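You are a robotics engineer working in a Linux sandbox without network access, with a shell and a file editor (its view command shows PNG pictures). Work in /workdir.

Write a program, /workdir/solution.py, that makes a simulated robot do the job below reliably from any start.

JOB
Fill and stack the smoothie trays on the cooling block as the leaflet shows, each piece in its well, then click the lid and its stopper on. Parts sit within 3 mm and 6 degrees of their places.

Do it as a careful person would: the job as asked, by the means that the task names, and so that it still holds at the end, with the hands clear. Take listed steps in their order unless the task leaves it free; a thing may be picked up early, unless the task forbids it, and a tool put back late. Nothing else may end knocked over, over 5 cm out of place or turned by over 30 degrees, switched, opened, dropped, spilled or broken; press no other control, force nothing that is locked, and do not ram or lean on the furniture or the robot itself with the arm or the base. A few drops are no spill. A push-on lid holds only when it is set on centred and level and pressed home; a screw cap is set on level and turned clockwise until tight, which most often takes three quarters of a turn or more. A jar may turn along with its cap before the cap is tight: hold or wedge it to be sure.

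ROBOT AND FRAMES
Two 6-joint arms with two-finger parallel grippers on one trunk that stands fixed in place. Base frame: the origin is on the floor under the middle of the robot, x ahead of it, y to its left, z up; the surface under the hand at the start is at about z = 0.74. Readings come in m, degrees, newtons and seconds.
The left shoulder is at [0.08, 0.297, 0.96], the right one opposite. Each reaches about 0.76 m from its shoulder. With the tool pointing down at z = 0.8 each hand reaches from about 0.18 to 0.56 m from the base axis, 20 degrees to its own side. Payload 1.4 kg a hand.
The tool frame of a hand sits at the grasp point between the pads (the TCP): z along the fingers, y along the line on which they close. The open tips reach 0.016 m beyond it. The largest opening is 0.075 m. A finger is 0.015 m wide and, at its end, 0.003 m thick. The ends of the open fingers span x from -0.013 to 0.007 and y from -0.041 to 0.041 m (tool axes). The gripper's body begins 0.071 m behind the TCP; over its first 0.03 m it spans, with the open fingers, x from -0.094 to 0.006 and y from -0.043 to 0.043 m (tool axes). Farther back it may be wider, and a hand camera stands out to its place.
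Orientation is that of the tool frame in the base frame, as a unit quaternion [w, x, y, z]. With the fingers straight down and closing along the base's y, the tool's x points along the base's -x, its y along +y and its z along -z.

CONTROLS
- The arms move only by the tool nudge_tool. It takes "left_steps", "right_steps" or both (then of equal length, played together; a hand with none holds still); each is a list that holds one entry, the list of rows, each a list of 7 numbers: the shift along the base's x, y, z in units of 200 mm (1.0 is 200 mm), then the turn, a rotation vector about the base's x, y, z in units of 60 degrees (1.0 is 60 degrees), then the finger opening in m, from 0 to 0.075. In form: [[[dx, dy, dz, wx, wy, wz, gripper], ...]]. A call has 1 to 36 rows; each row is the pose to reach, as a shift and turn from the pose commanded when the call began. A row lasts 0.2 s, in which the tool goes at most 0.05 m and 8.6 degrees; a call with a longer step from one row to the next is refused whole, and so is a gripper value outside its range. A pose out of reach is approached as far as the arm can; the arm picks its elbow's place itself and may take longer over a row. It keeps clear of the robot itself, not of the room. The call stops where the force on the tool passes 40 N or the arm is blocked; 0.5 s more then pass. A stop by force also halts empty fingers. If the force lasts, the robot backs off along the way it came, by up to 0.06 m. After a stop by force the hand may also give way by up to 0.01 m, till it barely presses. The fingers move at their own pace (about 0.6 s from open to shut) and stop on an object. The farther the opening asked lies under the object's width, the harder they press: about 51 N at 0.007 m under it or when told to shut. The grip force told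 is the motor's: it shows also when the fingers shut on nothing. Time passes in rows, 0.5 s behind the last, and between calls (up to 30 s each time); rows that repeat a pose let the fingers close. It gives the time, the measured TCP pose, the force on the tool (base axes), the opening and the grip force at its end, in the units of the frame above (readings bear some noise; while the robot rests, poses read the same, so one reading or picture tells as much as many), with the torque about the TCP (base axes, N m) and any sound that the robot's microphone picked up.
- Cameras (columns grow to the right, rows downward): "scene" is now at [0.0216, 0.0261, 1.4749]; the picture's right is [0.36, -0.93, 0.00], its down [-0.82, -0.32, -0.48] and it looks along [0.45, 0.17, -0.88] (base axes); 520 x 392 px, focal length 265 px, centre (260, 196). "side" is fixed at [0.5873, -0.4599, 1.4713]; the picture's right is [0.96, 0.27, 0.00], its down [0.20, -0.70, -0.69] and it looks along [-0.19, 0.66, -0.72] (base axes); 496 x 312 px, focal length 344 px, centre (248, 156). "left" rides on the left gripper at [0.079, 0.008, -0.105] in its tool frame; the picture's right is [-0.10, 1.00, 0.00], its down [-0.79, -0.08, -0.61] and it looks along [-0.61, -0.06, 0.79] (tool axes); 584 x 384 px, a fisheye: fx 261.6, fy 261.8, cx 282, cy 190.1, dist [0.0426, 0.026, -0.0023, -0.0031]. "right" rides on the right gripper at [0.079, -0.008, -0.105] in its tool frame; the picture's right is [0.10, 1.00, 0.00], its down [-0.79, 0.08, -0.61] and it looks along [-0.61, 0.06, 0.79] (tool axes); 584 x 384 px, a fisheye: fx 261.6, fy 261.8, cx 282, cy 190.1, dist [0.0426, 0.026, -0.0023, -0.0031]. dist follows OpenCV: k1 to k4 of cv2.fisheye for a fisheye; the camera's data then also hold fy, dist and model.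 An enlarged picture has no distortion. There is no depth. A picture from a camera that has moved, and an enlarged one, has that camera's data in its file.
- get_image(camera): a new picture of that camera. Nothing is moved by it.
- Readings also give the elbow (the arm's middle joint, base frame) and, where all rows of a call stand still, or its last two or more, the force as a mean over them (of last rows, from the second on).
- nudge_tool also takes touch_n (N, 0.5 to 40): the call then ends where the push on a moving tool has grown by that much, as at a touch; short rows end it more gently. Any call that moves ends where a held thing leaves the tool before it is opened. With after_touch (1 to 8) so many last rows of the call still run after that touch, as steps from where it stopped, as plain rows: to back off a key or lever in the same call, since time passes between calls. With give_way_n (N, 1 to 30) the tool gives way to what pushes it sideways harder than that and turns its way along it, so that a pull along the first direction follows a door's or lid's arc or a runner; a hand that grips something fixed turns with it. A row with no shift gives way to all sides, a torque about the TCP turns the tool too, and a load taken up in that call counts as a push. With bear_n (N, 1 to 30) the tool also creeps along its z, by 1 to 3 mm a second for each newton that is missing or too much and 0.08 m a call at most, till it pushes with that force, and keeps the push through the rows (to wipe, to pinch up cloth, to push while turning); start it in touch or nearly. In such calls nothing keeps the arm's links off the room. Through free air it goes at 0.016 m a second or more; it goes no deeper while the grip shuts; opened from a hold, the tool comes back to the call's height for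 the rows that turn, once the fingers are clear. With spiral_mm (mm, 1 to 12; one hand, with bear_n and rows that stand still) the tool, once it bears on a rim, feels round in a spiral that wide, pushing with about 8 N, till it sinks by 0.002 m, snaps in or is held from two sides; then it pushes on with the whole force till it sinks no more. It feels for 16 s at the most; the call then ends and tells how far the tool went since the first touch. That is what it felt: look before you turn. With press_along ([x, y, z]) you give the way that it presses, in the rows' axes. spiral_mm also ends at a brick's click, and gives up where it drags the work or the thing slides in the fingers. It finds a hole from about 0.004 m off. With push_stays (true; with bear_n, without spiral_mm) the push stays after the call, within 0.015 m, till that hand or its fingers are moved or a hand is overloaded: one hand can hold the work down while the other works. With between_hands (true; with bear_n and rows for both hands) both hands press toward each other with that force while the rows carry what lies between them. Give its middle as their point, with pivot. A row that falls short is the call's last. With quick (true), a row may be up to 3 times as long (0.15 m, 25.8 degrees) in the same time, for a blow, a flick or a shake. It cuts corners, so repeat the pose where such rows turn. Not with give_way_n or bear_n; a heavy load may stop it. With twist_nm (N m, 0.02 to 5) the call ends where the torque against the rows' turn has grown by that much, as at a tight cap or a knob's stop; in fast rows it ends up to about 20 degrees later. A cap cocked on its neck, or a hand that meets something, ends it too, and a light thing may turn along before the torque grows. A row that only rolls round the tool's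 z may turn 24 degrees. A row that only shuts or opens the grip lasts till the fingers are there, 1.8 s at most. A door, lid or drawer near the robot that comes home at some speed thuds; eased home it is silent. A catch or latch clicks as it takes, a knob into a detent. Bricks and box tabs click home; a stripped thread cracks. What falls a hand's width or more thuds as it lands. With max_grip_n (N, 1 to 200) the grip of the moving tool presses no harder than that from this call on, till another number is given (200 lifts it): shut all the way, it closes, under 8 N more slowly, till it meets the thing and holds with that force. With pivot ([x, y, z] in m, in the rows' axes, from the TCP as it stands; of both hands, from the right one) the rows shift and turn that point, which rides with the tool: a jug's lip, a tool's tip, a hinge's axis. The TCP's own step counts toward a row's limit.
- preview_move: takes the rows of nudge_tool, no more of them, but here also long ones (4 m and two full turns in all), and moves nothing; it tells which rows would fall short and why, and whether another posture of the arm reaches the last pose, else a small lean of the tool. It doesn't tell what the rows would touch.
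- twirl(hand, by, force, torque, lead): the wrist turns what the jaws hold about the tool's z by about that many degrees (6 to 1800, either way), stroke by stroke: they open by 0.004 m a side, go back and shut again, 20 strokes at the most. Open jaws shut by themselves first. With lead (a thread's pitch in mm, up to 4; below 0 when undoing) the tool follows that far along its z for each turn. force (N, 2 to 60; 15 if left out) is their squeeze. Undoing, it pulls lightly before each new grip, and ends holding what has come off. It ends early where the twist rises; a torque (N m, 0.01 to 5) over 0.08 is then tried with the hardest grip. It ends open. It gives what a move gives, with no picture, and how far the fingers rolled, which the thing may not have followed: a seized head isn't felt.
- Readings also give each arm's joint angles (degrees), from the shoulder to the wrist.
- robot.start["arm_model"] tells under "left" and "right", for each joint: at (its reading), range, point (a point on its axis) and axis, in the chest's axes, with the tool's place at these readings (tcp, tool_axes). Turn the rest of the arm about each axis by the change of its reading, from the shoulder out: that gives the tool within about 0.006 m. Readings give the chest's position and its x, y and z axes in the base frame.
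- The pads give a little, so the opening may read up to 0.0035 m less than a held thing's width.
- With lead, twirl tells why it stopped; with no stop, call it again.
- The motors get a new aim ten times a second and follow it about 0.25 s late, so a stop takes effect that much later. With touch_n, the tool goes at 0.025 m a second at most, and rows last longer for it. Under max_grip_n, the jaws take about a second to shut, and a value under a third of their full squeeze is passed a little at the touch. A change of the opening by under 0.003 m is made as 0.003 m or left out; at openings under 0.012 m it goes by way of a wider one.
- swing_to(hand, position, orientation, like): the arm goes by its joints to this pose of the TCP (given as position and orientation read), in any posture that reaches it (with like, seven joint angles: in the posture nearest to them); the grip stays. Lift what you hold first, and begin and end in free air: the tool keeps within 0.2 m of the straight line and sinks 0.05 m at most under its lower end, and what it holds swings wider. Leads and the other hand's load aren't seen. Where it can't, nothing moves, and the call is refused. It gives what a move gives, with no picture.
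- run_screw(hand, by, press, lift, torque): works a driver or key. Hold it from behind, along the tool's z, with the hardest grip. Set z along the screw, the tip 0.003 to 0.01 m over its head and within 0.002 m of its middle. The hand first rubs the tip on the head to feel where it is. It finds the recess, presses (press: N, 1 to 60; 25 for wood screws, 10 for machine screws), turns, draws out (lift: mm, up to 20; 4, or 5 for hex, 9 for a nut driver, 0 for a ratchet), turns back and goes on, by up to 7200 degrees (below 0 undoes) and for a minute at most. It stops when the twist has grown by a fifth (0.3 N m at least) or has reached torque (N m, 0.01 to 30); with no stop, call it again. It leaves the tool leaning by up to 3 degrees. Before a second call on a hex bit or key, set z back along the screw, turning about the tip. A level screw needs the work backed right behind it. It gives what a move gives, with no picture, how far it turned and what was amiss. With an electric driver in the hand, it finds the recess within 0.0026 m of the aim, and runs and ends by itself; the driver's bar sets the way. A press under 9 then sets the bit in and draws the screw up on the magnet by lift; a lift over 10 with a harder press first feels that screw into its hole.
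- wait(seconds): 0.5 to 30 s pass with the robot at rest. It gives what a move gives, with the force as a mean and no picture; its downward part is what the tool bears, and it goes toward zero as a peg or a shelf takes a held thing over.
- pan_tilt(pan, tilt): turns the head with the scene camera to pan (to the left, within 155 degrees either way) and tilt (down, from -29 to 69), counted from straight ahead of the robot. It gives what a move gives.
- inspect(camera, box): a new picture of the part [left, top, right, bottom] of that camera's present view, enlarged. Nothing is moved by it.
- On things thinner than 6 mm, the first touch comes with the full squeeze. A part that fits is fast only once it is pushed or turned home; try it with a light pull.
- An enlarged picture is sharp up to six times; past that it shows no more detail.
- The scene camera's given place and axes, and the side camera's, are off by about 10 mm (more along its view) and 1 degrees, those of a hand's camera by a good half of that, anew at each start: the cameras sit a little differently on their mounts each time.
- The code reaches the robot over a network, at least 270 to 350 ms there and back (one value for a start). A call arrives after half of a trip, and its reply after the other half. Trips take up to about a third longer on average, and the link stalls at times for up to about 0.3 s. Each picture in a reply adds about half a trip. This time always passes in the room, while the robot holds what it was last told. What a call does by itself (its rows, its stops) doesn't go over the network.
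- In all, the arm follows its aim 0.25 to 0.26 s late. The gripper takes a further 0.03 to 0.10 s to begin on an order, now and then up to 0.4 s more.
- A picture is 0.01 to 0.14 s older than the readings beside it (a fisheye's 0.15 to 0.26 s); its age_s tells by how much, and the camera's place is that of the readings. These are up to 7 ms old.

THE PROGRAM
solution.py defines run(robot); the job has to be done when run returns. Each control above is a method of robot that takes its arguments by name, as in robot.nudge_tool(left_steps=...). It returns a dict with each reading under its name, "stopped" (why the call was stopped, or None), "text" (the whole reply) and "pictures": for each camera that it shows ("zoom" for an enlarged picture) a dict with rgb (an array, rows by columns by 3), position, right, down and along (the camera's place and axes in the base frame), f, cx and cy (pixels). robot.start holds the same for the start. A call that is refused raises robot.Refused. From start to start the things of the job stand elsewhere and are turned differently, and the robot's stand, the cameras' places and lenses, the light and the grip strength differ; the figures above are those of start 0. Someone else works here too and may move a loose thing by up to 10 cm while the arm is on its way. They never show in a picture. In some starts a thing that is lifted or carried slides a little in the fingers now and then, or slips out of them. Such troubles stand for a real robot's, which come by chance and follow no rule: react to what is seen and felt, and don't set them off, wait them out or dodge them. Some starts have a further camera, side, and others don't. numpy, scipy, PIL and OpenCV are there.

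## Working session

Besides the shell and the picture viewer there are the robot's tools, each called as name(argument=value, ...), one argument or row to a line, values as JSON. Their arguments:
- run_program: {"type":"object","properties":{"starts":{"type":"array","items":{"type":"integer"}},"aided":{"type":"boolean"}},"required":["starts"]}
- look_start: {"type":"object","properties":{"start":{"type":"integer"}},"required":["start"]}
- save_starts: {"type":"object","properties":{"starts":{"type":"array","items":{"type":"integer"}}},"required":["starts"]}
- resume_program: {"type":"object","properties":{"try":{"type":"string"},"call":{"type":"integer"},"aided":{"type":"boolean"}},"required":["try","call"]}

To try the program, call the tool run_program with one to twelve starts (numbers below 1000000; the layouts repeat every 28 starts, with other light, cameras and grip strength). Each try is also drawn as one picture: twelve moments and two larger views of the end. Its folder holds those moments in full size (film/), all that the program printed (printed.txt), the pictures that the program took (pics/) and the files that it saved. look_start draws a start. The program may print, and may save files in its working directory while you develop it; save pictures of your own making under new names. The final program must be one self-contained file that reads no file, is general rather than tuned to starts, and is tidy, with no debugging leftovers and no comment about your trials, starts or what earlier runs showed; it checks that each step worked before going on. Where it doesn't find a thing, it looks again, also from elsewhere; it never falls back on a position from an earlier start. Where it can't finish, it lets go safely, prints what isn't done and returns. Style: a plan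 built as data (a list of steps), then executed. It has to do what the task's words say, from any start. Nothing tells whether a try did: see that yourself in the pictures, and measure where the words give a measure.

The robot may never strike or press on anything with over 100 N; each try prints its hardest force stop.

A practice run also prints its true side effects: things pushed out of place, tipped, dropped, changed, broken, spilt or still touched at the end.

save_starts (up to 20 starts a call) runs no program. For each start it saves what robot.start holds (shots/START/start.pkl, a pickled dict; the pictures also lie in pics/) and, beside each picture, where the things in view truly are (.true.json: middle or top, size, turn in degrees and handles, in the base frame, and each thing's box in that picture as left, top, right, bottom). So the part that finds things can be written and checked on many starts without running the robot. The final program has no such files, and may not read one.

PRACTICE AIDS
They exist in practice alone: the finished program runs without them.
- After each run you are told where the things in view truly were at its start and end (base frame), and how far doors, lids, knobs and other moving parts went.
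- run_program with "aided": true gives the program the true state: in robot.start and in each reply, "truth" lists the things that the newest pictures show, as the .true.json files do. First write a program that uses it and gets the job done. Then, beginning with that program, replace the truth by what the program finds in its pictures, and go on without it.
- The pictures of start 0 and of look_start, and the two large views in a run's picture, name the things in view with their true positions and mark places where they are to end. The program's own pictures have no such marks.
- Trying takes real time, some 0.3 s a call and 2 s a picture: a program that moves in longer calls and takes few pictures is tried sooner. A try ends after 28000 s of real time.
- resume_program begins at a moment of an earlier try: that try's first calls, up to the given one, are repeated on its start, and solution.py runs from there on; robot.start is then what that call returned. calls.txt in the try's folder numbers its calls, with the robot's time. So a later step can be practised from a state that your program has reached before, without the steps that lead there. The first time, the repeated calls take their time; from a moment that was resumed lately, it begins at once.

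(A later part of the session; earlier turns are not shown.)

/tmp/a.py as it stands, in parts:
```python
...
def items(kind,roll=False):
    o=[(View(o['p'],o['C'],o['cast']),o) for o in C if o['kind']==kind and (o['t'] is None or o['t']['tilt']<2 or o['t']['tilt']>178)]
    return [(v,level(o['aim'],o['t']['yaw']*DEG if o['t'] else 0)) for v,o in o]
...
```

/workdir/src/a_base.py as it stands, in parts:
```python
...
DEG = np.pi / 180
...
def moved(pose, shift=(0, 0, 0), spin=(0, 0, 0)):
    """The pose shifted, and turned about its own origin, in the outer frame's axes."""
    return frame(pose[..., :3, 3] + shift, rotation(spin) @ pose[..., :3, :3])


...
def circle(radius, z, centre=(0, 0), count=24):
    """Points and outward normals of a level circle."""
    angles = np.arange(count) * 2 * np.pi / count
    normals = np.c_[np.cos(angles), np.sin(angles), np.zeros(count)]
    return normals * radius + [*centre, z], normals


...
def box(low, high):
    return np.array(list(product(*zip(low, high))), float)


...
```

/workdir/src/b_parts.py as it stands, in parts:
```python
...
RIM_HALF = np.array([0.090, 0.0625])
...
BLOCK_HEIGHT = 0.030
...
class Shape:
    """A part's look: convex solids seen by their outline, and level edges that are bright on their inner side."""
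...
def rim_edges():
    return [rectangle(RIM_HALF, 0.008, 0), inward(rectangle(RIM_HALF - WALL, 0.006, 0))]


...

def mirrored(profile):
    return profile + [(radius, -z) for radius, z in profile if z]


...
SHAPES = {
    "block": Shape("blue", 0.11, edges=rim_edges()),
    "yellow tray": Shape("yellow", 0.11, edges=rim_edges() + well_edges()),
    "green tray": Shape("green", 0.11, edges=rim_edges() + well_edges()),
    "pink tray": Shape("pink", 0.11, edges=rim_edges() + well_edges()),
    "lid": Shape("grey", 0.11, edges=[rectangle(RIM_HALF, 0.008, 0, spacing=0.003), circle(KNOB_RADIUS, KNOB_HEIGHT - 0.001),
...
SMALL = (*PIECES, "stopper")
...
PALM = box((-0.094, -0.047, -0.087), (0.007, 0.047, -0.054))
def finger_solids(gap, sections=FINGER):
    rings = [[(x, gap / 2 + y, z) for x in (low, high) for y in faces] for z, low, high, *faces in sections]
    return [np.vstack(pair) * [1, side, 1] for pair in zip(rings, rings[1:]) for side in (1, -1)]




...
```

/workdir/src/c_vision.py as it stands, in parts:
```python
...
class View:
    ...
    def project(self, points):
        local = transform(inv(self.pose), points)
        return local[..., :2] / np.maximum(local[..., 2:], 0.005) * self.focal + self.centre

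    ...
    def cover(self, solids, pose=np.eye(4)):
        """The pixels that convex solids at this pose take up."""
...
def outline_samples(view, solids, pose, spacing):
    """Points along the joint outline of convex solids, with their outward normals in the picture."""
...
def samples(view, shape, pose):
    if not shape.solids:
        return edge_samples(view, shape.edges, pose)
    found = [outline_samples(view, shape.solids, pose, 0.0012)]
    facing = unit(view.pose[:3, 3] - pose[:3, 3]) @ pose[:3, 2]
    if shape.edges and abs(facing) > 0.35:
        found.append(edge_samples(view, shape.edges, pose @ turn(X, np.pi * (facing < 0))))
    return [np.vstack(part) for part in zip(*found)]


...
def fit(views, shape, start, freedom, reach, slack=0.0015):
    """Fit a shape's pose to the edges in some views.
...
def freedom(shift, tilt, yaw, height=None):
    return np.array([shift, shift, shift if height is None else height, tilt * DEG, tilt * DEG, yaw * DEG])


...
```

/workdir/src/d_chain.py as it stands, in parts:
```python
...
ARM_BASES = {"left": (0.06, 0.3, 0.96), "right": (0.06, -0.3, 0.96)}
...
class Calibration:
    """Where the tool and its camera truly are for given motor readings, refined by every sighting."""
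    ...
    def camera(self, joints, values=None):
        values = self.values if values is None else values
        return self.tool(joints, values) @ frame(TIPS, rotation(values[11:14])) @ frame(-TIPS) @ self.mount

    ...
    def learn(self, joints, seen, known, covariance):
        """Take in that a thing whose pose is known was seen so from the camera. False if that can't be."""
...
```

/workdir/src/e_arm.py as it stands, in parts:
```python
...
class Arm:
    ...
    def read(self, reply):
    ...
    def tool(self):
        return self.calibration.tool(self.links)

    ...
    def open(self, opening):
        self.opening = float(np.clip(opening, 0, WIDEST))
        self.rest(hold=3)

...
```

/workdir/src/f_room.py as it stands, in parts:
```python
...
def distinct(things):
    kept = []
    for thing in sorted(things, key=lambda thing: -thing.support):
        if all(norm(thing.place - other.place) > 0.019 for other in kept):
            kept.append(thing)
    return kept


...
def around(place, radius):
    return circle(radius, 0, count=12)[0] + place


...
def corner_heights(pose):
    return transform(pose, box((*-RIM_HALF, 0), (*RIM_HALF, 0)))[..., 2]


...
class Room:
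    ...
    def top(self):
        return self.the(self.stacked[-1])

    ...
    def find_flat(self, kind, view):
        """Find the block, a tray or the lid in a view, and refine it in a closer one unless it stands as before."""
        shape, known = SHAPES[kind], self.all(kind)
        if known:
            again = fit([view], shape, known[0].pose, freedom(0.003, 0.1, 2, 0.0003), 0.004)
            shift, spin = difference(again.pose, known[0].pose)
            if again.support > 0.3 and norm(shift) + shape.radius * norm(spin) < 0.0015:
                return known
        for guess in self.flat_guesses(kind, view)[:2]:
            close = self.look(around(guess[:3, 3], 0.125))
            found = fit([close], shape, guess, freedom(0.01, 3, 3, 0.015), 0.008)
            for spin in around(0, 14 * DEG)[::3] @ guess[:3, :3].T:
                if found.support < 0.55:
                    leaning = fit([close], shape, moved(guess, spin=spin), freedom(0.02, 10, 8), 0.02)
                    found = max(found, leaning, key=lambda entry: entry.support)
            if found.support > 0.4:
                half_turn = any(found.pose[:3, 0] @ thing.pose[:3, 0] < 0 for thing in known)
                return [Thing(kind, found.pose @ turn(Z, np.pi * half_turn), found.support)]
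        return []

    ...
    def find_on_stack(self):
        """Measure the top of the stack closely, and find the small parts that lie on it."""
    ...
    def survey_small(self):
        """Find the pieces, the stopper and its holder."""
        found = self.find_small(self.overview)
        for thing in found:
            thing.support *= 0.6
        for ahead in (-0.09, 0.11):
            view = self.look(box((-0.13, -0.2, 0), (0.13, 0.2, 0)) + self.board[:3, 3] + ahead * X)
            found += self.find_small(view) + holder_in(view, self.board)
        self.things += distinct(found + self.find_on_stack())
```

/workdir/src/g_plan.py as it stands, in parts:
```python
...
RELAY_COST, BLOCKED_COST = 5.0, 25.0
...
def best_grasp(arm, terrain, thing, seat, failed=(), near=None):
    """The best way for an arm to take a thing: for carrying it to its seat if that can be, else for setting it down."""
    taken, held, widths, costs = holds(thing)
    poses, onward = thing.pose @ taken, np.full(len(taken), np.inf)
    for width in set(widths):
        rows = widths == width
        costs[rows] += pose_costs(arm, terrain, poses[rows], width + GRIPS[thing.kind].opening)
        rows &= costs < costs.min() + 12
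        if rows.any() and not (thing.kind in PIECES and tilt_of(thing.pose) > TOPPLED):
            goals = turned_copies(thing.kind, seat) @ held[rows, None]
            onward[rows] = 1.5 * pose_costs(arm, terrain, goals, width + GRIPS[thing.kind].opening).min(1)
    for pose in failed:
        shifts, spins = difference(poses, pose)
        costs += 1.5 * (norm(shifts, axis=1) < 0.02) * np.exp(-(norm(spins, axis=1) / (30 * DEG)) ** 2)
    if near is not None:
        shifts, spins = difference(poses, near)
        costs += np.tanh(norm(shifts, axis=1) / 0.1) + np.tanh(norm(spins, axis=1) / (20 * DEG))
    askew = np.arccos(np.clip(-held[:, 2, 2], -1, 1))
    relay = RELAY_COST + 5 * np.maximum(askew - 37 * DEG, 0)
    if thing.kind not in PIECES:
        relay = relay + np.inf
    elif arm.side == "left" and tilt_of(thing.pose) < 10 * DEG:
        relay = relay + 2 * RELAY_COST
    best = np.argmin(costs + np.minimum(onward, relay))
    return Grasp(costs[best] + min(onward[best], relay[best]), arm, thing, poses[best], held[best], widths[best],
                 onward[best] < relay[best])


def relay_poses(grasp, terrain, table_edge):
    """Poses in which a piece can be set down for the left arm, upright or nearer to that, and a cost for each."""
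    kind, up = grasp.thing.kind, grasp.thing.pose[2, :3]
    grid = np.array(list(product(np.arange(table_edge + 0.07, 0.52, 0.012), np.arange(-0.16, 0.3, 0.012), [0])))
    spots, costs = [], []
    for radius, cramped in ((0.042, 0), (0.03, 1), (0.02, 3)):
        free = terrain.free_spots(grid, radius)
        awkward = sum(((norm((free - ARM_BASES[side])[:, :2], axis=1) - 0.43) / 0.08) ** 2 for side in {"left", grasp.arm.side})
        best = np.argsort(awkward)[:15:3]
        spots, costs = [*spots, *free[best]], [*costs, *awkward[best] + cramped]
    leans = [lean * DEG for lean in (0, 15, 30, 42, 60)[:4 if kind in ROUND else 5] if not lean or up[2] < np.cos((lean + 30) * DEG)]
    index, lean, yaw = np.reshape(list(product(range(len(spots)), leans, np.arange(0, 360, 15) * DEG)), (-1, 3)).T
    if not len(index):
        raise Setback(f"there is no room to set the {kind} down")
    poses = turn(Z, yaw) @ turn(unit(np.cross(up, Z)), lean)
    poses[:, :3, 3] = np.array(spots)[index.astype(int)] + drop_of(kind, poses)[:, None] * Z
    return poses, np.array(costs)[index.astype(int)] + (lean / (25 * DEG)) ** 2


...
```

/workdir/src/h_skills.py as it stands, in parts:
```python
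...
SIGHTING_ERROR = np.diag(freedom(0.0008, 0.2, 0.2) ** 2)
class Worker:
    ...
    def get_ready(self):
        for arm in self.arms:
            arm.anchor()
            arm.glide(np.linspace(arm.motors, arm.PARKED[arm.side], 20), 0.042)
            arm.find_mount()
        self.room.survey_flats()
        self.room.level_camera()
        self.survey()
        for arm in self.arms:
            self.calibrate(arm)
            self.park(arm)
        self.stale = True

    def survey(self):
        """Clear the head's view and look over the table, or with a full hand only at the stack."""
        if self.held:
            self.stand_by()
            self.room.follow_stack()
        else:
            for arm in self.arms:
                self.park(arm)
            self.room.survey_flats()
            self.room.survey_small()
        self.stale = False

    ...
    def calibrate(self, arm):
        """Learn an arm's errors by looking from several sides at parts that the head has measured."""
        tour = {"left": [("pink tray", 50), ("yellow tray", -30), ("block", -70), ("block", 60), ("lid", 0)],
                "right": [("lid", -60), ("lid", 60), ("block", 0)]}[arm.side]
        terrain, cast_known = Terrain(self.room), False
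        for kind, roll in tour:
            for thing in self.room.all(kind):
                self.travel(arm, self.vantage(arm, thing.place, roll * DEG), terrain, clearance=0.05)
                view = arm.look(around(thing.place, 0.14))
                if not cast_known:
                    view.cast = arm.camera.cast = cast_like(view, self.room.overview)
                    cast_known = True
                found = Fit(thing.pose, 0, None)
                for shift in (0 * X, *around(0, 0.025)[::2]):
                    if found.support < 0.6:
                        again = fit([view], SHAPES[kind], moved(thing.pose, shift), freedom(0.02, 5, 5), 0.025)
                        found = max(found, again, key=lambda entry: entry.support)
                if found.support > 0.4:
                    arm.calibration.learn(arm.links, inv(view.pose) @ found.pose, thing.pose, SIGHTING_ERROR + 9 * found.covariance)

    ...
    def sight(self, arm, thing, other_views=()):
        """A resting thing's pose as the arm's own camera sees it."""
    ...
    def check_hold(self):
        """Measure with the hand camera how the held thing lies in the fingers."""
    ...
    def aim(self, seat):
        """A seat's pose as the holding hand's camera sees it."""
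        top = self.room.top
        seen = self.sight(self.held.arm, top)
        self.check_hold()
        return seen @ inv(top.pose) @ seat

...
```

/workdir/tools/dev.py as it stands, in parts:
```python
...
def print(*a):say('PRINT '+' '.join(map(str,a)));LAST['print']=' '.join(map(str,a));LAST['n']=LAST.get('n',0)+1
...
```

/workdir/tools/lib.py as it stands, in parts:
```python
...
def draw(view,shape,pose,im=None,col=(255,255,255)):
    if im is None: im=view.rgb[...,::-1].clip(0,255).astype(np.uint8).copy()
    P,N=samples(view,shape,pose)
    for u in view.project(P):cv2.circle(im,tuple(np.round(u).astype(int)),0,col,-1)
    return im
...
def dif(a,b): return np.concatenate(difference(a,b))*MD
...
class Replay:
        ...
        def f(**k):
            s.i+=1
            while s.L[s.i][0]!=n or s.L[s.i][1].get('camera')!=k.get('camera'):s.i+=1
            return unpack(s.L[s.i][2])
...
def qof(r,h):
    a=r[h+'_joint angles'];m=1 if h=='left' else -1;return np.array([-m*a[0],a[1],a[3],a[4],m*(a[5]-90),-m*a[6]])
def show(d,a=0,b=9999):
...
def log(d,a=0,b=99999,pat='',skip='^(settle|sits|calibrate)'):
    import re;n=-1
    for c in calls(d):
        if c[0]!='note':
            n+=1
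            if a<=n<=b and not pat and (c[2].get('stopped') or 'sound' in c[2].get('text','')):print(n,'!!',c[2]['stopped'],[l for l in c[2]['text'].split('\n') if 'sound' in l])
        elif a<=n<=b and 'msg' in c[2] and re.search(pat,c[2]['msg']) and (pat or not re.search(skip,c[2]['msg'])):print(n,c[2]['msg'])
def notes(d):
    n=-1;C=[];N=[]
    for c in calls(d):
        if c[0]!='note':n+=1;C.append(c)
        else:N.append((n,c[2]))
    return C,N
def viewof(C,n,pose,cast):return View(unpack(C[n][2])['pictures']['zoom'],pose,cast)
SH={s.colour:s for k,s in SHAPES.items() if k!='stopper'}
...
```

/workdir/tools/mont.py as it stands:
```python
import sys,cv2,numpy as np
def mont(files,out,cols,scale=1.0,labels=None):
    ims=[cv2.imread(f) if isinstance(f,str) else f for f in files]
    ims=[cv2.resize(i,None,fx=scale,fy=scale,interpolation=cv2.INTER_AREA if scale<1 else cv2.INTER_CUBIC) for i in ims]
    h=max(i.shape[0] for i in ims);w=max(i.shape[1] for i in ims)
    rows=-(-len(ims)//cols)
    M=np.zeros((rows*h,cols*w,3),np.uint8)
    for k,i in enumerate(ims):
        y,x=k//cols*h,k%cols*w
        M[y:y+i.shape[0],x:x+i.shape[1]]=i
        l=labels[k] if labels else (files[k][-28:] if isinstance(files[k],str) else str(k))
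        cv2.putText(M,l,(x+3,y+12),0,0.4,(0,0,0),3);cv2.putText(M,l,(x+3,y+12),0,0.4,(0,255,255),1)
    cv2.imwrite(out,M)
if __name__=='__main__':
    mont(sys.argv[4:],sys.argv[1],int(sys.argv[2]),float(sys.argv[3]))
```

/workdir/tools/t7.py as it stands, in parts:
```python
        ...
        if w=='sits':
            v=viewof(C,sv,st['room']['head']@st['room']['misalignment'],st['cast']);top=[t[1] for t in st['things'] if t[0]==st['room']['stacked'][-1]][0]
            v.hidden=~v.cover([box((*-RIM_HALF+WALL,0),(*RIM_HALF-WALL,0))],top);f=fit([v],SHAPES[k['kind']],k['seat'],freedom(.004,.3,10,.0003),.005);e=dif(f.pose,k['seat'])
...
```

```bash
cd /workdir && ls runs/015_start0 runs/015_start0/film | head -40; du -sh runs/015_start3; df -h . | tail -1; tools/r <<'E'
from lib import *
ims=[]
for s in (0,3,8,12):
    C,N=notes(f'015_start{s}');n,k=[(n,k) for n,k in N if k.get('who')=='survey'][2];st=k['state']
    m=max(i for i in range(n) if C[i][0]=='inspect' and C[i][1]['camera']=='scene' and C[i][1]['box'][2]-C[i][1]['box'][0]>280)
    v=viewof(C,m,st['room']['head']@st['room']['misalignment'],st['cast']);im=cv2.resize(v.rgb[...,::-1].astype(np.uint8),None,fx=1.3,fy=1.3)
    for kind in SMALL:print(s,kind,np.array([t[2] for t in st['things'] if t[0]==kind]),end=' ')
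    print()
    for kind,p,sup in st['things']:
        if kind in SMALL and sup<.6:u=(v.project(p[:3,3])*1.3).astype(int);cv2.circle(im,tuple(u),7,(0,0,255),1);cv2.putText(im,kind[0],tuple(u+[6,0]),0,.4,(0,0,255))
    ims.append(im[60:440])
mont(ims,'v/a.png',2,1)
E
```

```text
runs/015_start0:
calls.pkl
calls.txt
film
film.png
pics
printed.txt
solution.py

runs/015_start0/film:
00_0s.png
01_22s.png
02_45s.png
03_72s.png
04_99s.png
05_128s.png
06_162s.png
07_202s.png
08_256s.png
09_303s.png
10_377s.png
11_457s.png
121M	runs/015_start3
/dev/vda        252G  3.8G   78G   5% /
0 banana [0.87 0.85 0.74 0.7  0.67 0.66] 0 apricot [0.85 0.81 0.75] 0 date [0.81 0.74 0.7  0.68] 0 nut [0.85 0.81 0.27 0.23 0.21 0.2 ] 0 stopper [0.8  0.32 0.32 0.3  0.28 0.27 0.24 0.21 0.2  0.19 0.19 0.17] 
3 banana [0.87 0.87 0.77 0.74 0.71 0.7 ] 3 apricot [0.84 0.83 0.74] 3 date [0.78 0.77 0.72 0.7 ] 3 nut [0.94 0.94] 3 stopper [0.81 0.32 0.31 0.31 0.3  0.27 0.27 0.26 0.21 0.2  0.18 0.16] 
8 banana [0.89 0.7  0.7  0.7  0.7  0.69] 8 apricot [0.83 0.81 0.72] 8 date [0.71 0.71 0.7  0.68] 8 nut [0.95 0.94] 8 stopper [0.79 0.33 0.32 0.29 0.27 0.26 0.26 0.26 0.23 0.22 0.22 0.2 ] 
12 banana [0.85 0.72 0.7  0.68 0.67 0.66] 12 apricot [0.89 0.86 0.83] 12 date [0.8  0.76 0.74 0.74] 12 nut [0.95 0.74 0.21] 12 stopper [0.8  0.34 0.33 0.31 0.28 0.28 0.26 0.25 0.25 0.24 0.22 0.21 0.16] 
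```

View /workdir/v/a.png

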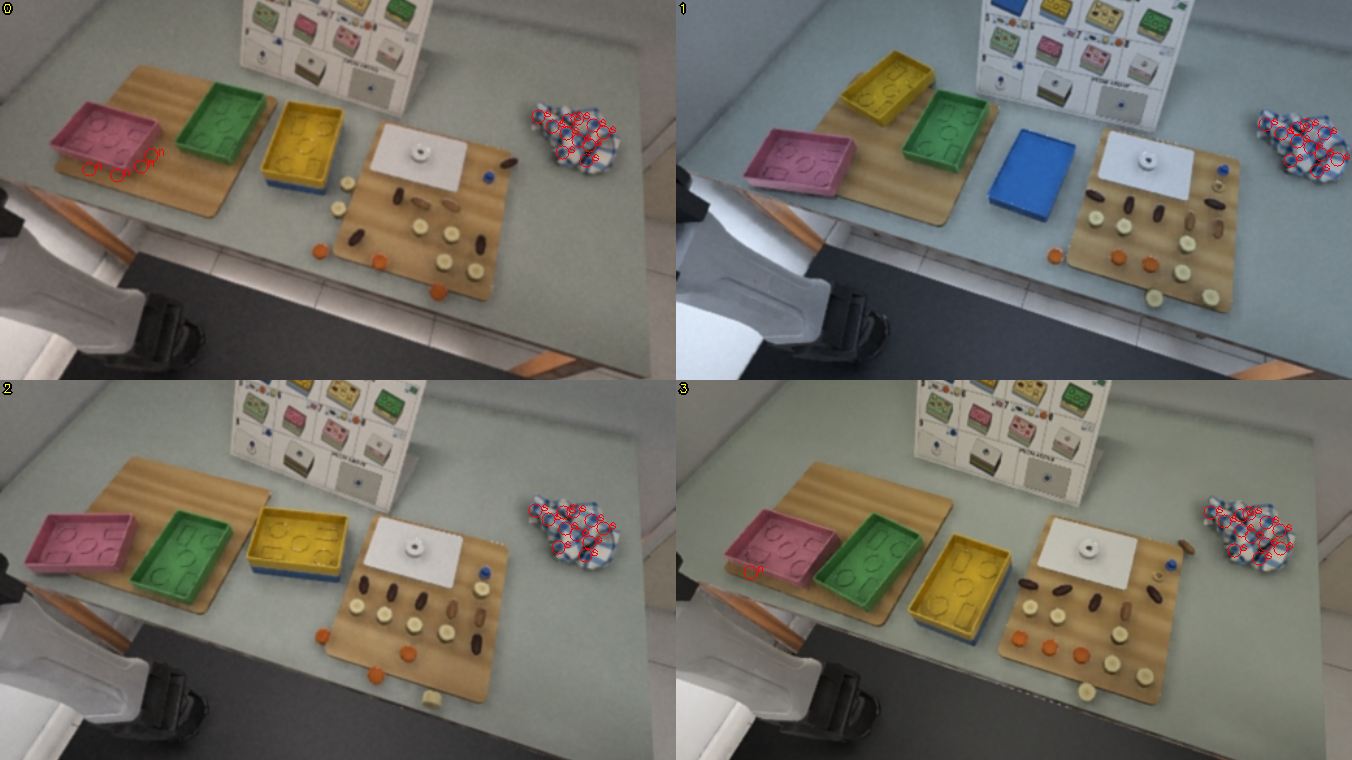

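```bash
cd /workdir && cat >> tools/lib.py <<'E'
def moves(d,thr=.004):
    """truth changes of things that are far from both TCPs or not held"""
    C,N=notes(d);prev=None;out=[]
    for n,c in enumerate(C):
        r=c[2]
        if 'left_position' in r:last=r
        t=r.get('truth')
        if not t:continue
        if prev and len(prev)==len(t):
            for a,b in zip(prev,t):
                dd=norm(np.subtract(a['centre'],b['centre']))
                held=any(l[h+'_finger_force']>1.5 and norm(np.subtract(l[h+'_position'],x['centre']))<b['size'][0] for h in('left','right') for l,x in((last,b),))
                if a['name']==b['name'] and dd>thr and not held:out.append(f"{n} t={last['time_s']:.0f} {b['name']} {a['centre']}->{b['centre']} tilt {b['tilt']}")
        prev=t
    return out
E
tools/r <<'E'
from lib import *
for s in (0,3,8,12):
    print(s,*moves(f'015_start{s}'),sep='\n  ')
log('015_start0',pat='^calib');log('015_start12',pat='^calib');show('015_start12',190,198)
E
```

```text
0
  51 t=106 pink freezer tray [0.365, 0.67, 0.768]->[0.384, 0.694, 0.768] tilt 0
3
  152 t=303 large date [0.5, 0.2, 0.784]->[0.5, 0.201, 0.78] tilt 0
  182 t=361 banana round [0.448, 0.175, 0.786]->[0.448, 0.175, 0.782] tilt 0
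  213 t=420 banana round [0.499, 0.146, 0.786]->[0.499, 0.146, 0.782] tilt 0
  241 t=480 banana round [0.396, 0.206, 0.786]->[0.396, 0.206, 0.782] tilt 0
8
12
  72 t=150 green freezer tray [0.403, 0.443, 0.768]->[0.332, 0.463, 0.768] tilt 0
  195 t=378 large date [0.279, 0.241, 0.816]->[0.366, 0.49, 0.769] tilt 180
25 calibrate pink sup 0.61 d [10.2 17.8 3.3 2.6 -3.0 -1.0]
27 calibrate yellow sup 0.58 d [3.2 -2.6 1.9 -0.5 -0.3 -0.1]
27 calibrate yellow sup 0.30 d [-13.5 -1.6 -8.5 0.7 1.3 -0.0]
27 calibrate yellow sup 0.30 d [-8.0 -7.3 -5.9 -5.5 -1.6 -1.0]
27 calibrate yellow sup 0.30 d [17.0 -7.2 -6.0 -5.5 -1.6 -1.0]
27 calibrate yellow sup 0.25 d [2.3 -3.0 1.9 -1.3 -0.8 -0.3]
27 calibrate yellow sup 0.30 d [17.2 7.4 -4.4 -2.5 -3.2 -0.5]
27 calibrate yellow sup 0.58 d [-9.3 19.0 1.9 -0.5 -0.3 -0.1]
29 calibrate blue sup 0.56 d [2.4 -2.9 1.9 -2.0 1.5 0.1]
29 calibrate blue sup 0.55 d [-22.6 -2.9 1.8 -1.9 1.5 0.0]
29 calibrate blue sup 0.54 d [-10.5 -24.6 -0.2 -0.2 1.6 -0.1]
29 calibrate blue sup 0.45 d [11.5 -18.1 -8.5 -0.9 -0.3 0.0]
29 calibrate blue sup 0.63 d [25.2 -3.3 -8.3 -2.4 0.4 0.0]
31 calibrate blue sup 0.58 d [5.1 2.2 6.4 0.5 0.9 -0.5]
31 calibrate blue sup 0.58 d [-19.9 2.2 6.4 0.5 0.9 -0.4]
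31 calibrate blue sup 0.58 d [-7.4 -19.4 6.4 0.5 0.9 -0.4]
31 calibrate blue sup 0.57 d [17.6 -19.4 6.4 0.5 1.0 -0.5]
31 calibrate blue sup 0.58 d [30.1 2.2 6.4 0.5 0.9 -0.4]
31 calibrate blue sup 0.58 d [17.6 23.9 6.4 0.5 1.0 -0.5]
31 calibrate blue sup 0.38 d [-9.0 17.4 -1.2 1.7 1.2 -0.6]
33 calibrate grey sup 0.94 d [3.5 0.2 4.2 0.1 -0.1 0.1]
37 calibrate grey sup 0.92 d [5.8 17.7 10.9 2.1 -4.8 -0.5]
39 calibrate grey sup 0.92 d [4.2 1.8 1.4 -0.0 -0.8 -0.2]
41 calibrate blue sup 0.54 d [-0.5 0.3 -1.0 -0.5 -1.1 -0.3]
41 calibrate blue sup 0.33 d [7.5 15.0 -9.2 1.0 3.1 3.6]
41 calibrate blue sup 0.54 d [-13.0 -21.3 -1.0 -0.5 -1.1 -0.3]
41 calibrate blue sup 0.54 d [12.0 -21.3 -1.0 -0.5 -1.1 -0.3]
41 calibrate blue sup 0.43 d [15.0 0.2 -1.9 -0.4 -0.5 0.4]
41 calibrate blue sup 0.33 d [9.3 -0.8 4.6 3.0 0.3 0.7]
41 calibrate blue sup 0.35 d [-12.8 0.3 4.0 3.2 0.6 0.9]
25 calibrate pink sup 0.29 d [-13.3 1.3 1.7 4.6 -3.1 -3.5]
25 calibrate pink sup 0.20 d [8.7 19.2 -13.7 0.3 -1.3 -4.0]
25 calibrate pink sup 0.74 d [-23.5 4.8 4.1 4.7 -3.5 -3.5]
27 calibrate yellow sup 0.47 d [3.1 3.4 2.5 -0.2 0.2 0.1]
27 calibrate yellow sup 0.48 d [-21.9 3.4 2.4 -0.2 0.1 0.1]
27 calibrate yellow sup 0.28 d [-9.6 -3.0 -16.5 1.1 -1.6 -0.0]
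27 calibrate yellow sup 0.28 d [15.4 -3.1 -16.4 1.2 -1.6 -0.0]
27 calibrate yellow sup 0.17 d [2.6 4.3 -10.7 -4.0 0.4 -0.4]
27 calibrate yellow sup 0.24 d [14.6 -3.5 -1.0 1.7 0.4 -0.0]
27 calibrate yellow sup 0.28 d [-10.0 9.9 0.1 -0.8 -1.3 0.1]
29 calibrate blue sup 0.59 d [-3.8 -5.2 -7.1 -2.5 0.9 -0.0]
29 calibrate blue sup 0.59 d [-28.8 -5.2 -7.1 -2.5 0.9 0.0]
29 calibrate blue sup 0.33 d [-16.1 -16.3 -8.3 -4.6 0.8 0.8]
29 calibrate blue sup 0.47 d [8.4 -19.5 -7.4 -1.1 -0.7 -0.1]
29 calibrate blue sup 0.58 d [21.2 -5.2 -7.1 -2.5 0.9 -0.0]
29 calibrate blue sup 0.58 d [8.7 16.4 -7.1 -2.5 0.9 -0.0]
29 calibrate blue sup 0.58 d [-16.3 16.4 -7.2 -2.5 0.8 -0.0]
31 calibrate blue sup 0.63 d [4.5 -1.1 6.0 0.3 -1.3 -0.0]
33 calibrate grey sup 0.95 d [3.5 0.3 -0.6 0.9 -0.3 0.1]
37 calibrate grey sup 0.94 d [-4.9 2.8 -0.6 1.8 0.9 -1.6]
39 calibrate grey sup 0.92 d [-1.8 4.9 3.1 2.4 0.9 0.6]
41 calibrate blue sup 0.66 d [-0.4 1.6 0.4 0.4 -0.2 0.4]
190 inspect scene
   # survey b/y ban6 apr3 dat3 nut3 yel1 gre1 pin1 lid1 sto13 hol1
   # === date in the yellow tray (long 2)
191 l 15 d -76.7 -275.7 -41.7 | p 282.6 238.0 832.7 | q -7.8 0.3 140.0 28.0 -10.2 -2.4 | F 3 -0 0 | g 18.5 2.6  
   # carried to [281.9 238.4 780.4] yaw 176 tilt 0.1 lean 12
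192 inspect left
   # sight yellow sup 0.66 d [1.3 -0.4 3.9 0.3 -0.4 -0.3]
193 inspect left
   # check_hold date sup 0.25 d [-0.0 0.0 0.2 -0.8 0.9 0.2]
   # PRINT date in the yellow tray (long 2): the date is not in the hand as it should be
194 l 6 d 1.9 4.7 -0.8 | p 282.2 238.4 832.2 | q -7.7 0.3 140.1 28.1 -10.2 -2.4 | F 2 -0 0 | g 18.5 2.5  
195 l 14 d 74.8 271.0 42.5 | p 361.7 505.8 881.5 | q 34.5 32.8 84.8 62.1 0.0 -1.7 | F 0 0 1 | g 0.0 10.9 stopped in row 11 (left hand): the held thing left the tool; the commanded pose is now the measured one 
   # PRINT date in the yellow tray (long 2): the left arm did not get there: stopped in row 11 (left hand): the held thing left the tool; the commanded pose is now the measured one
196 l 4 d 0.0 0.0 25.0 | p 359.0 503.7 896.0 | q 34.5 32.6 81.9 66.5 0.0 -1.7 | F -1 -0 -2 | g 0.0 10.9  
197 swing_to 
198 l 6 d 0.9 -0.2 0.5 | p 359.3 503.4 895.3 | q 34.4 32.6 82.0 66.4 0.0 -1.7 | F -2 -1 -1 | g 0.0 10.7  
```

```bash
cd /workdir && tools/r <<'E'
s=open('src/b_parts.py').read()
s=s.replace('''def mirrored(profile):''','''def slab(depth):
    corners = box(*np.outer([-1, 1], RIM_HALF - 0.008))
    return np.vstack([circle(0.008, z, corner, 12)[0] for corner in corners for z in (0, -depth)])


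def mirrored(profile):''')
s=s.replace('Shape("blue", 0.11, edges=rim_edges())','Shape("blue", 0.11, [slab(BLOCK_HEIGHT)], rim_edges())')
open('src/b_parts.py','w').write(s)
s=open('src/c_vision.py').read()
s=s.replace('outline_samples(view, shape.solids, pose, 0.0012)','outline_samples(view, shape.solids, pose, 0.0012 if shape.radius < 0.1 else 0.003)')
open('src/c_vision.py','w').write(s)
E
tools/r <<'E'
from lib import *
ims=[]
for s in (0,3,8,12):
    C,N=notes(f'015_start{s}');seen={}
    for n,k in N:
        if k.get('who')=='calibrate':seen.setdefault(n,k)
    st=[k for n,k in N if k.get('who')=='survey'][0]['state'];cal={h:Calibration(ARM_BASES[h],a[2]) for h,a in zip(ARM_BASES,st['arms'])}
    B=[t[1] for t in st['things'] if t[0]=='block'][0]
    for m in range(14,21):
        if C[m][0]=='inspect':
            v=viewof(C,m,st['room']['head']@st['room']['misalignment'],st['cast'])
            if norm(v.project(B[:3,3])-[260,196])<40 and v.focal>900:f=fit([v],SHAPES['block'],B,freedom(.01,3,3,.015),.008);print('head',m,round(f.support,2),dif(f.pose,B),corner_heights(f.pose)[::2]*1e3);hv=draw(v,SHAPES['block'],f.pose)
    ims.append(hv)
    for n,k in seen.items():
        h=C[n][1]['camera'];q=qof(C[n-1][2],h)*DEG;v=viewof(C,n,cal[h].camera(q),k['view'][1]);v.hidden=ndimage.binary_dilation(v.cover(finger_solids(.075)+[PALM],cal[h].tool(q)),iterations=4)
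        F=[fit([v],SH[k['colour']],moved(k['start'],sh),freedom(.02,5,5),.025) for sh in (0*X,*around(0,.025)[::2])];f=max(F,key=lambda f:f.support)
        ok=cal[h].learn(q,inv(v.pose)@f.pose,k['start'],SIGHTING_ERROR+9*f.covariance);print(s,n,k['colour'],np.array([f.support for f in F]),dif(f.pose,k['start']).round(1),ok)
        if n==29:ims.append(draw(v,SHAPES['block'],f.pose)[100:492])
mont(ims[:4],'v/a.png',4,.62)
E
```

```text
head 14 0.78 [ 0.69  0.48 -1.23  0.2  -0.11 -0.01] [768.57 768.89 768.79 769.11]
head 20 0.79 [ 0.58  0.39 -1.04  0.16 -0.09 -0.02] [768.84 769.09 768.98 769.22]
0 25 pink [0.62 0.62 0.62 0.26 0.23 0.13 0.26] [11.  16.9  2.6  2.5 -2.8 -1.3] True
0 27 yellow [0.58 0.58 0.29 0.28 0.19 0.3  0.58] [ 3.9 -3.5  2.  -0.6 -0.5 -0.1] True
0 29 blue [0.74 0.74 0.49 0.48 0.74 0.74 0.74] [ 2.2 -2.4 -1.6 -0.  -0.9 -0.1] True
0 31 blue [0.57 0.57 0.54 0.49 0.57 0.56 0.59] [  4.   -3.3 -13.6   1.9   0.2   0.1] False
0 33 grey [0.96 0.96 0.96 0.96 0.96 0.96 0.96] [5.  1.2 1.3 0.5 0.4 0.1] True
0 37 grey [0.93 0.93 0.93 0.93 0.28 0.38 0.46] [ 4.6 18.7 10.   2.  -4.8 -0.3] True
0 39 grey [0.93 0.93 0.93 0.93 0.93 0.92 0.93] [ 6.1 -0.4  1.4  0.1 -0.8 -0.7] True
0 41 blue [0.58 0.43 0.63 0.65 0.51 0.31 0.36] [-4.4 35.6 -7.9 -6.7 -3.1 -1.6] False
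head 14 0.8 [ 0.74  0.3  -1.34  0.25 -0.16 -0.01] [768.12 768.82 768.43 769.13]
head 20 0.79 [ 0.73  0.29 -1.31  0.26 -0.16 -0.01] [768.15 768.86 768.45 769.16]
3 25 pink [0.75 0.3  0.75 0.75 0.75 0.28 0.27] [-6.5 16.4 -0.5  0.6  0.1  0.3] True
3 27 yellow [0.69 0.69 0.24 0.17 0.28 0.7  0.69] [ 0.8 -5.5  1.9 -0.8 -0.6 -0.2] True
3 29 blue [0.72 0.47 0.5  0.72 0.72 0.72 0.61] [-1.9  2.8 -0.3  2.1 -0.3 -0.1] True
3 31 blue [0.57 0.58 0.6  0.57 0.57 0.55 0.57] [ -6.1  -0.5 -12.3   0.4   0.3  -0.1] False
3 33 grey [0.95 0.96 0.95 0.46 0.95 0.95 0.95] [-1.4 -0.3  0.4  0.1  0.4 -0.1] True
3 36 grey [0.92 0.59 0.92 0.92 0.77 0.34 0.35] [-1.  25.7  5.1  1.5 -3.2  1.4] True
3 38 grey [0.95 0.95 0.47 0.95 0.95 0.95 0.95] [ 0.5 -3.5  1.9  0.3 -0.6 -0.5] True
3 40 blue [0.56 0.61 0.46 0.46 0.36 0.44 0.47] [  5.7   4.4 -14.3  -0.7   0.2   0.1] False
head 14 0.79 [ 0.26  0.05 -0.33  0.14  0.    0.04] [768.72 769.09 769.56 769.94]
head 20 0.78 [ 0.29  0.06 -0.37  0.14  0.    0.05] [768.68 769.05 769.53 769.9 ]
8 25 pink [0.72 0.72 0.33 0.36 0.26 0.25 0.72] [ 0.1  0.1  0.6 -2.3 -1.7  0.5] True
8 27 yellow [0.57 0.32 0.31 0.26 0.24 0.25 0.32] [ 0.3 -2.2  2.8 -1.9 -0.7 -0.7] True
8 29 blue [0.69 0.57 0.59 0.59 0.69 0.52 0.48] [-1.4  0.8 -2.8 -1.  -0.2  0.3] True
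8 31 blue [0.74 0.74 0.61 0.67 0.74 0.5  0.37] [ 3.4  2.6 -8.1  0.6  0.1  0.1] False
8 33 grey [0.95 0.95 0.95 0.95 0.95 0.95 0.95] [-0.4  3.2  0.1  0.3  0.4 -0.1] True
8 37 grey [0.91 0.28 0.91 0.91 0.91 0.91 0.91] [-6.4  4.4 -0.8 -0.4  0.7  3.1] True
8 39 grey [0.92 0.92 0.92 0.92 0.92 0.92 0.92] [-0.6 -1.5  1.7  0.7  0.9 -0.1] True
8 41 blue [0.54 0.37 0.5  0.5  0.35 0.43 0.43] [ 1.8 11.4 -4.6 -1.2 -1.7 -0.4] False
head 14 0.77 [ 0.94  0.78 -2.29  0.3  -0.35 -0.06] [766.4  767.23 767.21 768.04]
head 20 0.78 [ 0.91  0.75 -2.21  0.29 -0.34 -0.05] [766.51 767.31 767.29 768.08]
12 25 pink [0.3  0.18 0.74 0.74 0.36 0.23 0.13] [-10.2  25.8   3.5   4.7  -3.3  -3.7] True
12 27 yellow [0.49 0.49 0.29 0.28 0.18 0.23 0.28] [ 3.8  2.7  2.6 -0.3  0.1  0.2] True
12 29 blue [0.62 0.54 0.47 0.48 0.6  0.62 0.6 ] [-2.3 -4.5 -1.5  0.7 -1.5 -0.2] True
12 31 blue [0.57 0.57 0.46 0.57 0.57 0.57 0.58] [  6.1  -2.3 -11.7  -5.3   0.2  -0.1] False
12 33 grey [0.96 0.96 0.96 0.96 0.96 0.96 0.96] [ 5.9  2.  -1.5  1.2  0.1  0.1] True
12 37 grey [0.94 0.32 0.94 0.94 0.94 0.94 0.94] [-6.4  4.2 -1.5  1.8  1.  -1.3] True
12 39 grey [0.93 0.93 0.93 0.93 0.93 0.93 0.93] [1.1 2.7 4.8 2.5 0.8 0.2] True
12 41 blue [0.68 0.68 0.46 0.46 0.68 0.44 0.44] [-1.4  2.9  1.1 -1.1 -0.2  0.6] True
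```

View /workdir/v/a.png

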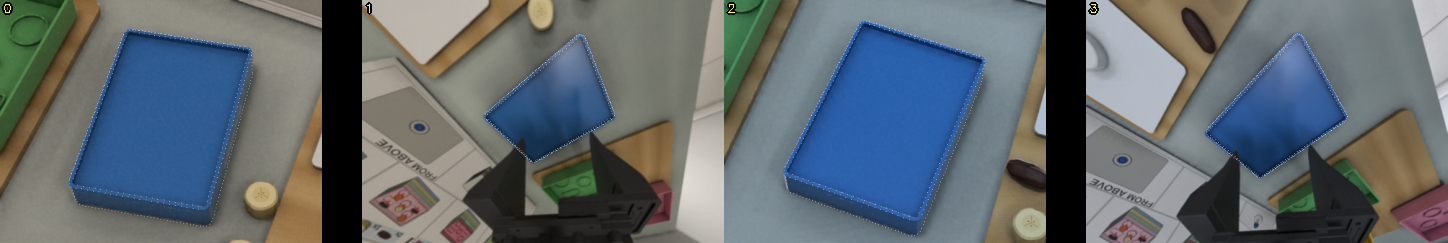

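```bash
cd /workdir && tools/r <<'E'
def sub(f,*pairs):
    s=open('src/'+f).read()
    for a,b in zip(pairs[::2],pairs[1::2]):
        assert a in s,(f,a);s=s.replace(a,b)
    open('src/'+f,'w').write(s)
open('tools/ed.py','w').write('''def sub(f,*pairs):
    f='/workdir/'+(f if '/' in f else 'src/'+f);s=open(f).read()
    for a,b in zip(pairs[::2],pairs[1::2]):
        assert a in s,(f,a);s=s.replace(a,b)
    open(f,'w').write(s)
def put(f,name,text,after=None):
    """replace (or insert after `after`) a def/class by name; text='' deletes"""
    import re
    f='/workdir/'+(f if '/' in f else 'src/'+f);L=open(f).read().split('\\n')
    def span(name):
        I=[i for i,l in enumerate(L) if re.match(r' *(def|class) '+name+r'[(:]',l)];assert len(I)==1,(name,I);i=I[0];ind=len(L[i])-len(L[i].lstrip());j=i+1
        while j<len(L) and (not L[j].strip() or len(L[j])-len(L[j].lstrip())>ind):j+=1
        while not L[j-1].strip():j-=1
        return i,j,ind
    i,j,ind=span(after or name);new=text.strip('\\n').split('\\n') if text else []
    if after:L[j:j]=['']*(1 if ind else 2)+new
    else:L[i-(0 if text else 1 if ind else 2):j]=new
    open(f,'w').write('\\n'.join(L))
''')
from ed import *
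put('b_parts.py','slab','')
sub('b_parts.py','[slab(BLOCK_HEIGHT)], rim_edges())','edges=rim_edges())')
sub('c_vision.py','0.0012 if shape.radius < 0.1 else 0.003','0.0012')
sub('g_plan.py','3.5,','4.0,',
 'relay = RELAY_COST + 5 * np.maximum(askew - 37 * DEG, 0)','relay = RELAY_COST + 5 * np.maximum(askew - 37 * DEG, 0) + 8 * np.abs(held[:, 2, 1])',
 '''    index, lean, yaw = np''','''    leans += [np.arccos(up[2])] * int(up[2] < np.cos(15 * DEG))
    index, lean, yaw = np''',
 '+ (lean / (25 * DEG)) ** 2','+ np.minimum((lean / (25 * DEG)) ** 2, 6) + 8 * ((lean > 0) & (np.cos(lean) < up[2] + 0.01))')
sub('f_room.py','self.things += distinct(found + self.find_on_stack())','self.things += distinct([thing for thing in found + self.find_on_stack() if thing.support > 0.35])')
sub('h_skills.py','''[("pink tray", 50), ("yellow tray", -30), ("block", -70), ("block", 60), ("lid", 0)],
                "right": [("lid", -60), ("lid", 60), ("block", 0)]}''','''[("pink tray", 20), ("yellow tray", 70), ("green tray", -70), ("lid", -40), ("lid", 60)],
                "right": [("lid", -70), ("lid", 0), ("lid", 70)]}''','if found.support < 0.6:','if found.support < 0.55:',
'''        self.stale = True

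    def survey''','''
    def survey''',
'''        top = self.room.top
        seen = self.sight(self.held.arm, top)
        self.check_hold()
        return seen @ inv(top.pose) @ seat''','''        top, arm = self.room.top, self.held.arm
        seen = inv(arm.calibration.camera(arm.links)) @ self.sight(arm, top)
        arm.calibration.learn(arm.links, seen, top.pose, 2 * SIGHTING_ERROR)
        self.check_hold()
        return arm.calibration.camera(arm.links) @ seen @ inv(top.pose) @ seat''')
E
rm -rf runs/*/pics; tools/r tools/build.py tools/rec.py tools/dev.py && python3 -c "import solution"
```

```text
(no output)
```

run_program(
  starts=[0,3,8,12],
  aided=true,
)

```text
start 0: the program ran to its end; ended at 2222 s after 1080 calls; force stops 0; side effects: pack lid is still touched; picture: runs/016_start0/film.png
truly, at the start (base frame, m): cooling block middle [0.481, 0.289, 0.755], turned 6.0 degrees; yellow freezer tray middle [0.525, 0.67, 0.768], turned -90.0 degrees; banana round middle [0.382, -0.037, 0.76], turned 10.0 degrees; banana round middle [0.379, 0.021, 0.76], turned 13.0 degrees; banana round middle [0.433, 0.181, 0.75], turned 22.0 degrees; large date middle [0.577, -0.119, 0.758], turned -48.0 degrees; large date middle [0.435, 0.077, 0.758], turned 0.0 degrees; green freezer tray middle [0.49, 0.482, 0.768], turned 0.0 degrees; banana round middle [0.373, 0.18, 0.75], turned 97.0 degrees; dried apricot middle [0.275, -0.037, 0.752], turned -99.0 degrees; banana round middle [0.326, -0.09, 0.76], turned -16.0 degrees; brazil nut middle [0.433, 0.032, 0.758], turned 80.0 degrees; brazil nut middle [0.445, -0.025, 0.758], turned -106.0 degrees; pink freezer tray middle [0.365, 0.67, 0.768], turned -90.0 degrees;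 dried apricot middle [0.285, 0.185, 0.748], turned -95.0 degrees; banana round middle [0.326, -0.034, 0.76], turned -11.0 degrees
truly, at the end (base frame, m): cooling block middle [0.482, 0.289, 0.755], turned 6.0 degrees; yellow freezer tray middle [0.481, 0.29, 0.783], turned -174.0 degrees; banana round middle [0.423, 0.311, 0.813], turned 68.0 degrees; banana round middle [0.534, 0.269, 0.782], turned 73.0 degrees; banana round middle [0.479, 0.29, 0.782], turned 139.0 degrees; large date middle [0.431, 0.26, 0.842], turned 6.0 degrees; large date middle [0.525, 0.323, 0.78], turned 8.0 degrees; green freezer tray middle [0.48, 0.29, 0.814], turned 6.0 degrees; banana round middle [0.426, 0.311, 0.782], turned 124.0 degrees; dried apricot middle [0.424, 0.312, 0.842], turned -118.0 degrees; banana round middle [0.477, 0.292, 0.844], turned -16.0 degrees; brazil nut middle [0.524, 0.325, 0.811], turned -174.0 degrees; brazil nut middle [0.429, 0.259, 0.811], turned 7.0 degrees; pink freezer tray middle [0.48, 0.291, 0.845], turned -174.0 degrees; dried apricot middle [0.479, 0.292, 0.811], turned -38.0 degrees; banana round middle [0.533, 0.272, 0.813], turned -34.0 degrees
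cpu 54 prints 12 Not done: lid on the pink tray; stopper on the lid

start 3: the program ran to its end; ended at 1891 s after 959 calls; force stops 0; side effects: none; picture: runs/016_start3/film.png
truly, at the start (base frame, m): cooling block middle [0.449, 0.176, 0.755], turned 176.0 degrees; yellow freezer tray middle [0.564, 0.562, 0.768], turned 164.0 degrees; banana round middle [0.382, -0.136, 0.76], turned 10.0 degrees; banana round middle [0.272, -0.096, 0.755], turned 158.0 degrees; banana round middle [0.382, -0.021, 0.76], turned 11.0 degrees; large date middle [0.434, -0.08, 0.758], turned -8.0 degrees; large date middle [0.435, -0.023, 0.758], turned 0.0 degrees; green freezer tray middle [0.49, 0.382, 0.768], turned 0.0 degrees; banana round middle [0.382, 0.032, 0.76], turned 11.0 degrees; dried apricot middle [0.327, -0.08, 0.758], turned -10.0 degrees; banana round middle [0.297, -0.184, 0.76], turned -11.0 degrees; brazil nut middle [0.435, -0.19, 0.758], turned -1.0 degrees; brazil nut middle [0.436, -0.138, 0.758], turned 1.0 degrees; pink freezer tray middle [0.325, 0.633, 0.768], turned -81.0 degrees; dried apricot middle [0.324, -0.024, 0.758], turned -18.0 degrees; banana round middle [0.326, -0.134, 0.76], turned -11.0 degrees
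truly, at the end (base frame, m): cooling block middle [0.449, 0.177, 0.755], turned 176.0 degrees; yellow freezer tray middle [0.449, 0.177, 0.783], turned 176.0 degrees; banana round middle [0.397, 0.207, 0.813], turned -26.0 degrees; banana round middle [0.397, 0.207, 0.782], turned -155.0 degrees; banana round middle [0.497, 0.148, 0.782], turned -59.0 degrees; large date middle [0.498, 0.205, 0.842], turned -3.0 degrees; large date middle [0.497, 0.203, 0.78], turned -3.0 degrees; green freezer tray middle [0.449, 0.178, 0.814], turned -4.0 degrees; banana round middle [0.448, 0.177, 0.782], turned 77.0 degrees; dried apricot middle [0.5, 0.148, 0.842], turned -46.0 degrees; banana round middle [0.447, 0.177, 0.844], turned 59.0 degrees; brazil nut middle [0.397, 0.15, 0.811], turned -4.0 degrees; brazil nut middle [0.499, 0.203, 0.811], turned -3.0 degrees; pink freezer tray middle [0.45, 0.179, 0.845], turned 176.0 degrees; dried apricot middle [0.399, 0.208, 0.842], turned -11.0 degrees; banana round middle [0.496, 0.148, 0.813], turned 164.0 degrees
cpu 45 prints 5 All steps are done.

start 8: the program ran to its end; ended at 1674 s after 786 calls; force stops 0; side effects: none; picture: runs/016_start8/film.png
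truly, at the start (base frame, m): cooling block middle [0.426, 0.282, 0.755], turned 100.0 degrees; yellow freezer tray middle [0.475, 0.67, 0.768], turned -90.0 degrees; banana round middle [0.332, -0.037, 0.76], turned 10.0 degrees; banana round middle [0.329, 0.021, 0.76], turned 13.0 degrees; banana round middle [0.332, 0.078, 0.76], turned 11.0 degrees; large date middle [0.384, 0.02, 0.758], turned -8.0 degrees; large date middle [0.385, 0.077, 0.758], turned 0.0 degrees; green freezer tray middle [0.332, 0.494, 0.768], turned 0.0 degrees; banana round middle [0.332, 0.132, 0.76], turned 11.0 degrees; dried apricot middle [0.277, 0.019, 0.758], turned -10.0 degrees; banana round middle [0.438, -0.083, 0.76], turned 79.0 degrees; brazil nut middle [0.385, -0.09, 0.758], turned -1.0 degrees; brazil nut middle [0.386, -0.038, 0.758], turned 1.0 degrees; pink freezer tray middle [0.297, 0.706, 0.768], turned -72.0 degrees; dried apricot middle [0.225, 0.063, 0.753], turned 84.0 degrees; banana round middle [0.214, -0.037, 0.755], turned 39.0 degrees
truly, at the end (base frame, m): cooling block middle [0.426, 0.282, 0.755], turned 100.0 degrees; yellow freezer tray middle [0.426, 0.283, 0.783], turned 100.0 degrees; banana round middle [0.443, 0.339, 0.813], turned 72.0 degrees; banana round middle [0.409, 0.227, 0.782], turned 42.0 degrees; banana round middle [0.443, 0.338, 0.782], turned 156.0 degrees; large date middle [0.464, 0.241, 0.842], turned -77.0 degrees; large date middle [0.388, 0.328, 0.78], turned -78.0 degrees; green freezer tray middle [0.427, 0.283, 0.814], turned -80.0 degrees; banana round middle [0.427, 0.281, 0.782], turned 22.0 degrees; dried apricot middle [0.448, 0.34, 0.842], turned 46.0 degrees; banana round middle [0.408, 0.228, 0.813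], turned -123.0 degrees; brazil nut middle [0.389, 0.326, 0.811], turned -80.0 degrees; brazil nut middle [0.463, 0.239, 0.811], turned -79.0 degrees; pink freezer tray middle [0.427, 0.284, 0.845], turned 100.0 degrees; dried apricot middle [0.411, 0.23, 0.842], turned 133.0 degrees; banana round middle [0.43, 0.285, 0.844], turned 96.0 degrees
cpu 44 prints 3 All steps are done.

start 12: the program ran to its end; ended at 749 s after 388 calls; force stops 0; side effects: pack yellow banana broken; picture: runs/016_start12/film.png
truly, at the start (base frame, m): cooling block middle [0.331, 0.264, 0.755], turned 177.0 degrees; yellow freezer tray middle [0.464, 0.644, 0.768], turned -92.0 degrees; banana round middle [0.332, -0.037, 0.76], turned 10.0 degrees; banana round middle [0.272, -0.092, 0.76], turned 165.0 degrees; banana round middle [0.332, 0.078, 0.76], turned 11.0 degrees; large date middle [0.384, 0.02, 0.758], turned -8.0 degrees; large date middle [0.39, 0.086, 0.758], turned 129.0 degrees; green freezer tray middle [0.403, 0.443, 0.768], turned -9.0 degrees; banana round middle [0.332, 0.132, 0.76], turned 11.0 degrees; dried apricot middle [0.277, 0.019, 0.758], turned -10.0 degrees; banana round middle [0.221, -0.005, 0.755], turned 133.0 degrees; brazil nut middle [0.569, -0.129, 0.749], turned 56.0 degrees; brazil nut middle [0.386, -0.038, 0.758], turned 1.0 degrees; pink freezer tray middle [0.304, 0.648, 0.768], turned -92.0 degrees; dried apricot middle [0.274, 0.076, 0.758], turned -18.0 degrees; banana round middle [0.276, -0.034, 0.76], turned -11.0 degrees
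truly, at the end (base frame, m): cooling block middle [0.331, 0.264, 0.755], turned 177.0 degrees; yellow freezer tray middle [0.33, 0.264, 0.783], turned 177.0 degrees; banana round middle [0.381, 0.234, 0.782], turned 38.0 degrees; banana round middle [0.272, -0.092, 0.76], turned 165.0 degrees; banana round middle [0.28, 0.294, 0.782], turned -6.0 degrees; large date middle [0.277, 0.238, 0.78], turned -4.0 degrees; large date middle [0.381, 0.289, 0.78], turned 176.0 degrees; green freezer tray middle [0.331, 0.264, 0.814], turned -4.0 degrees; banana round middle [0.33, 0.263, 0.782], turned 10.0 degrees; dried apricot middle [0.277, 0.019, 0.758], turned -10.0 degrees; banana round middle [0.221, -0.005, 0.755], turned 133.0 degrees; brazil nut middle [0.486, 0.298, 0.748], turned -16.0 degrees; brazil nut middle [0.281, 0.239, 0.811], turned -4.0 degrees; pink freezer tray middle [0.304, 0.648, 0.768], turned -92.0 degrees; dried apricot middle [0.274, 0.076, 0.758], turned -18.0 degrees; banana round middle [0.276, -0.034, 0.76], turned -11.0 degrees
cpu 26 prints 9 Not done: nut in the green tray (long 2); apricot in the green tray (m
```

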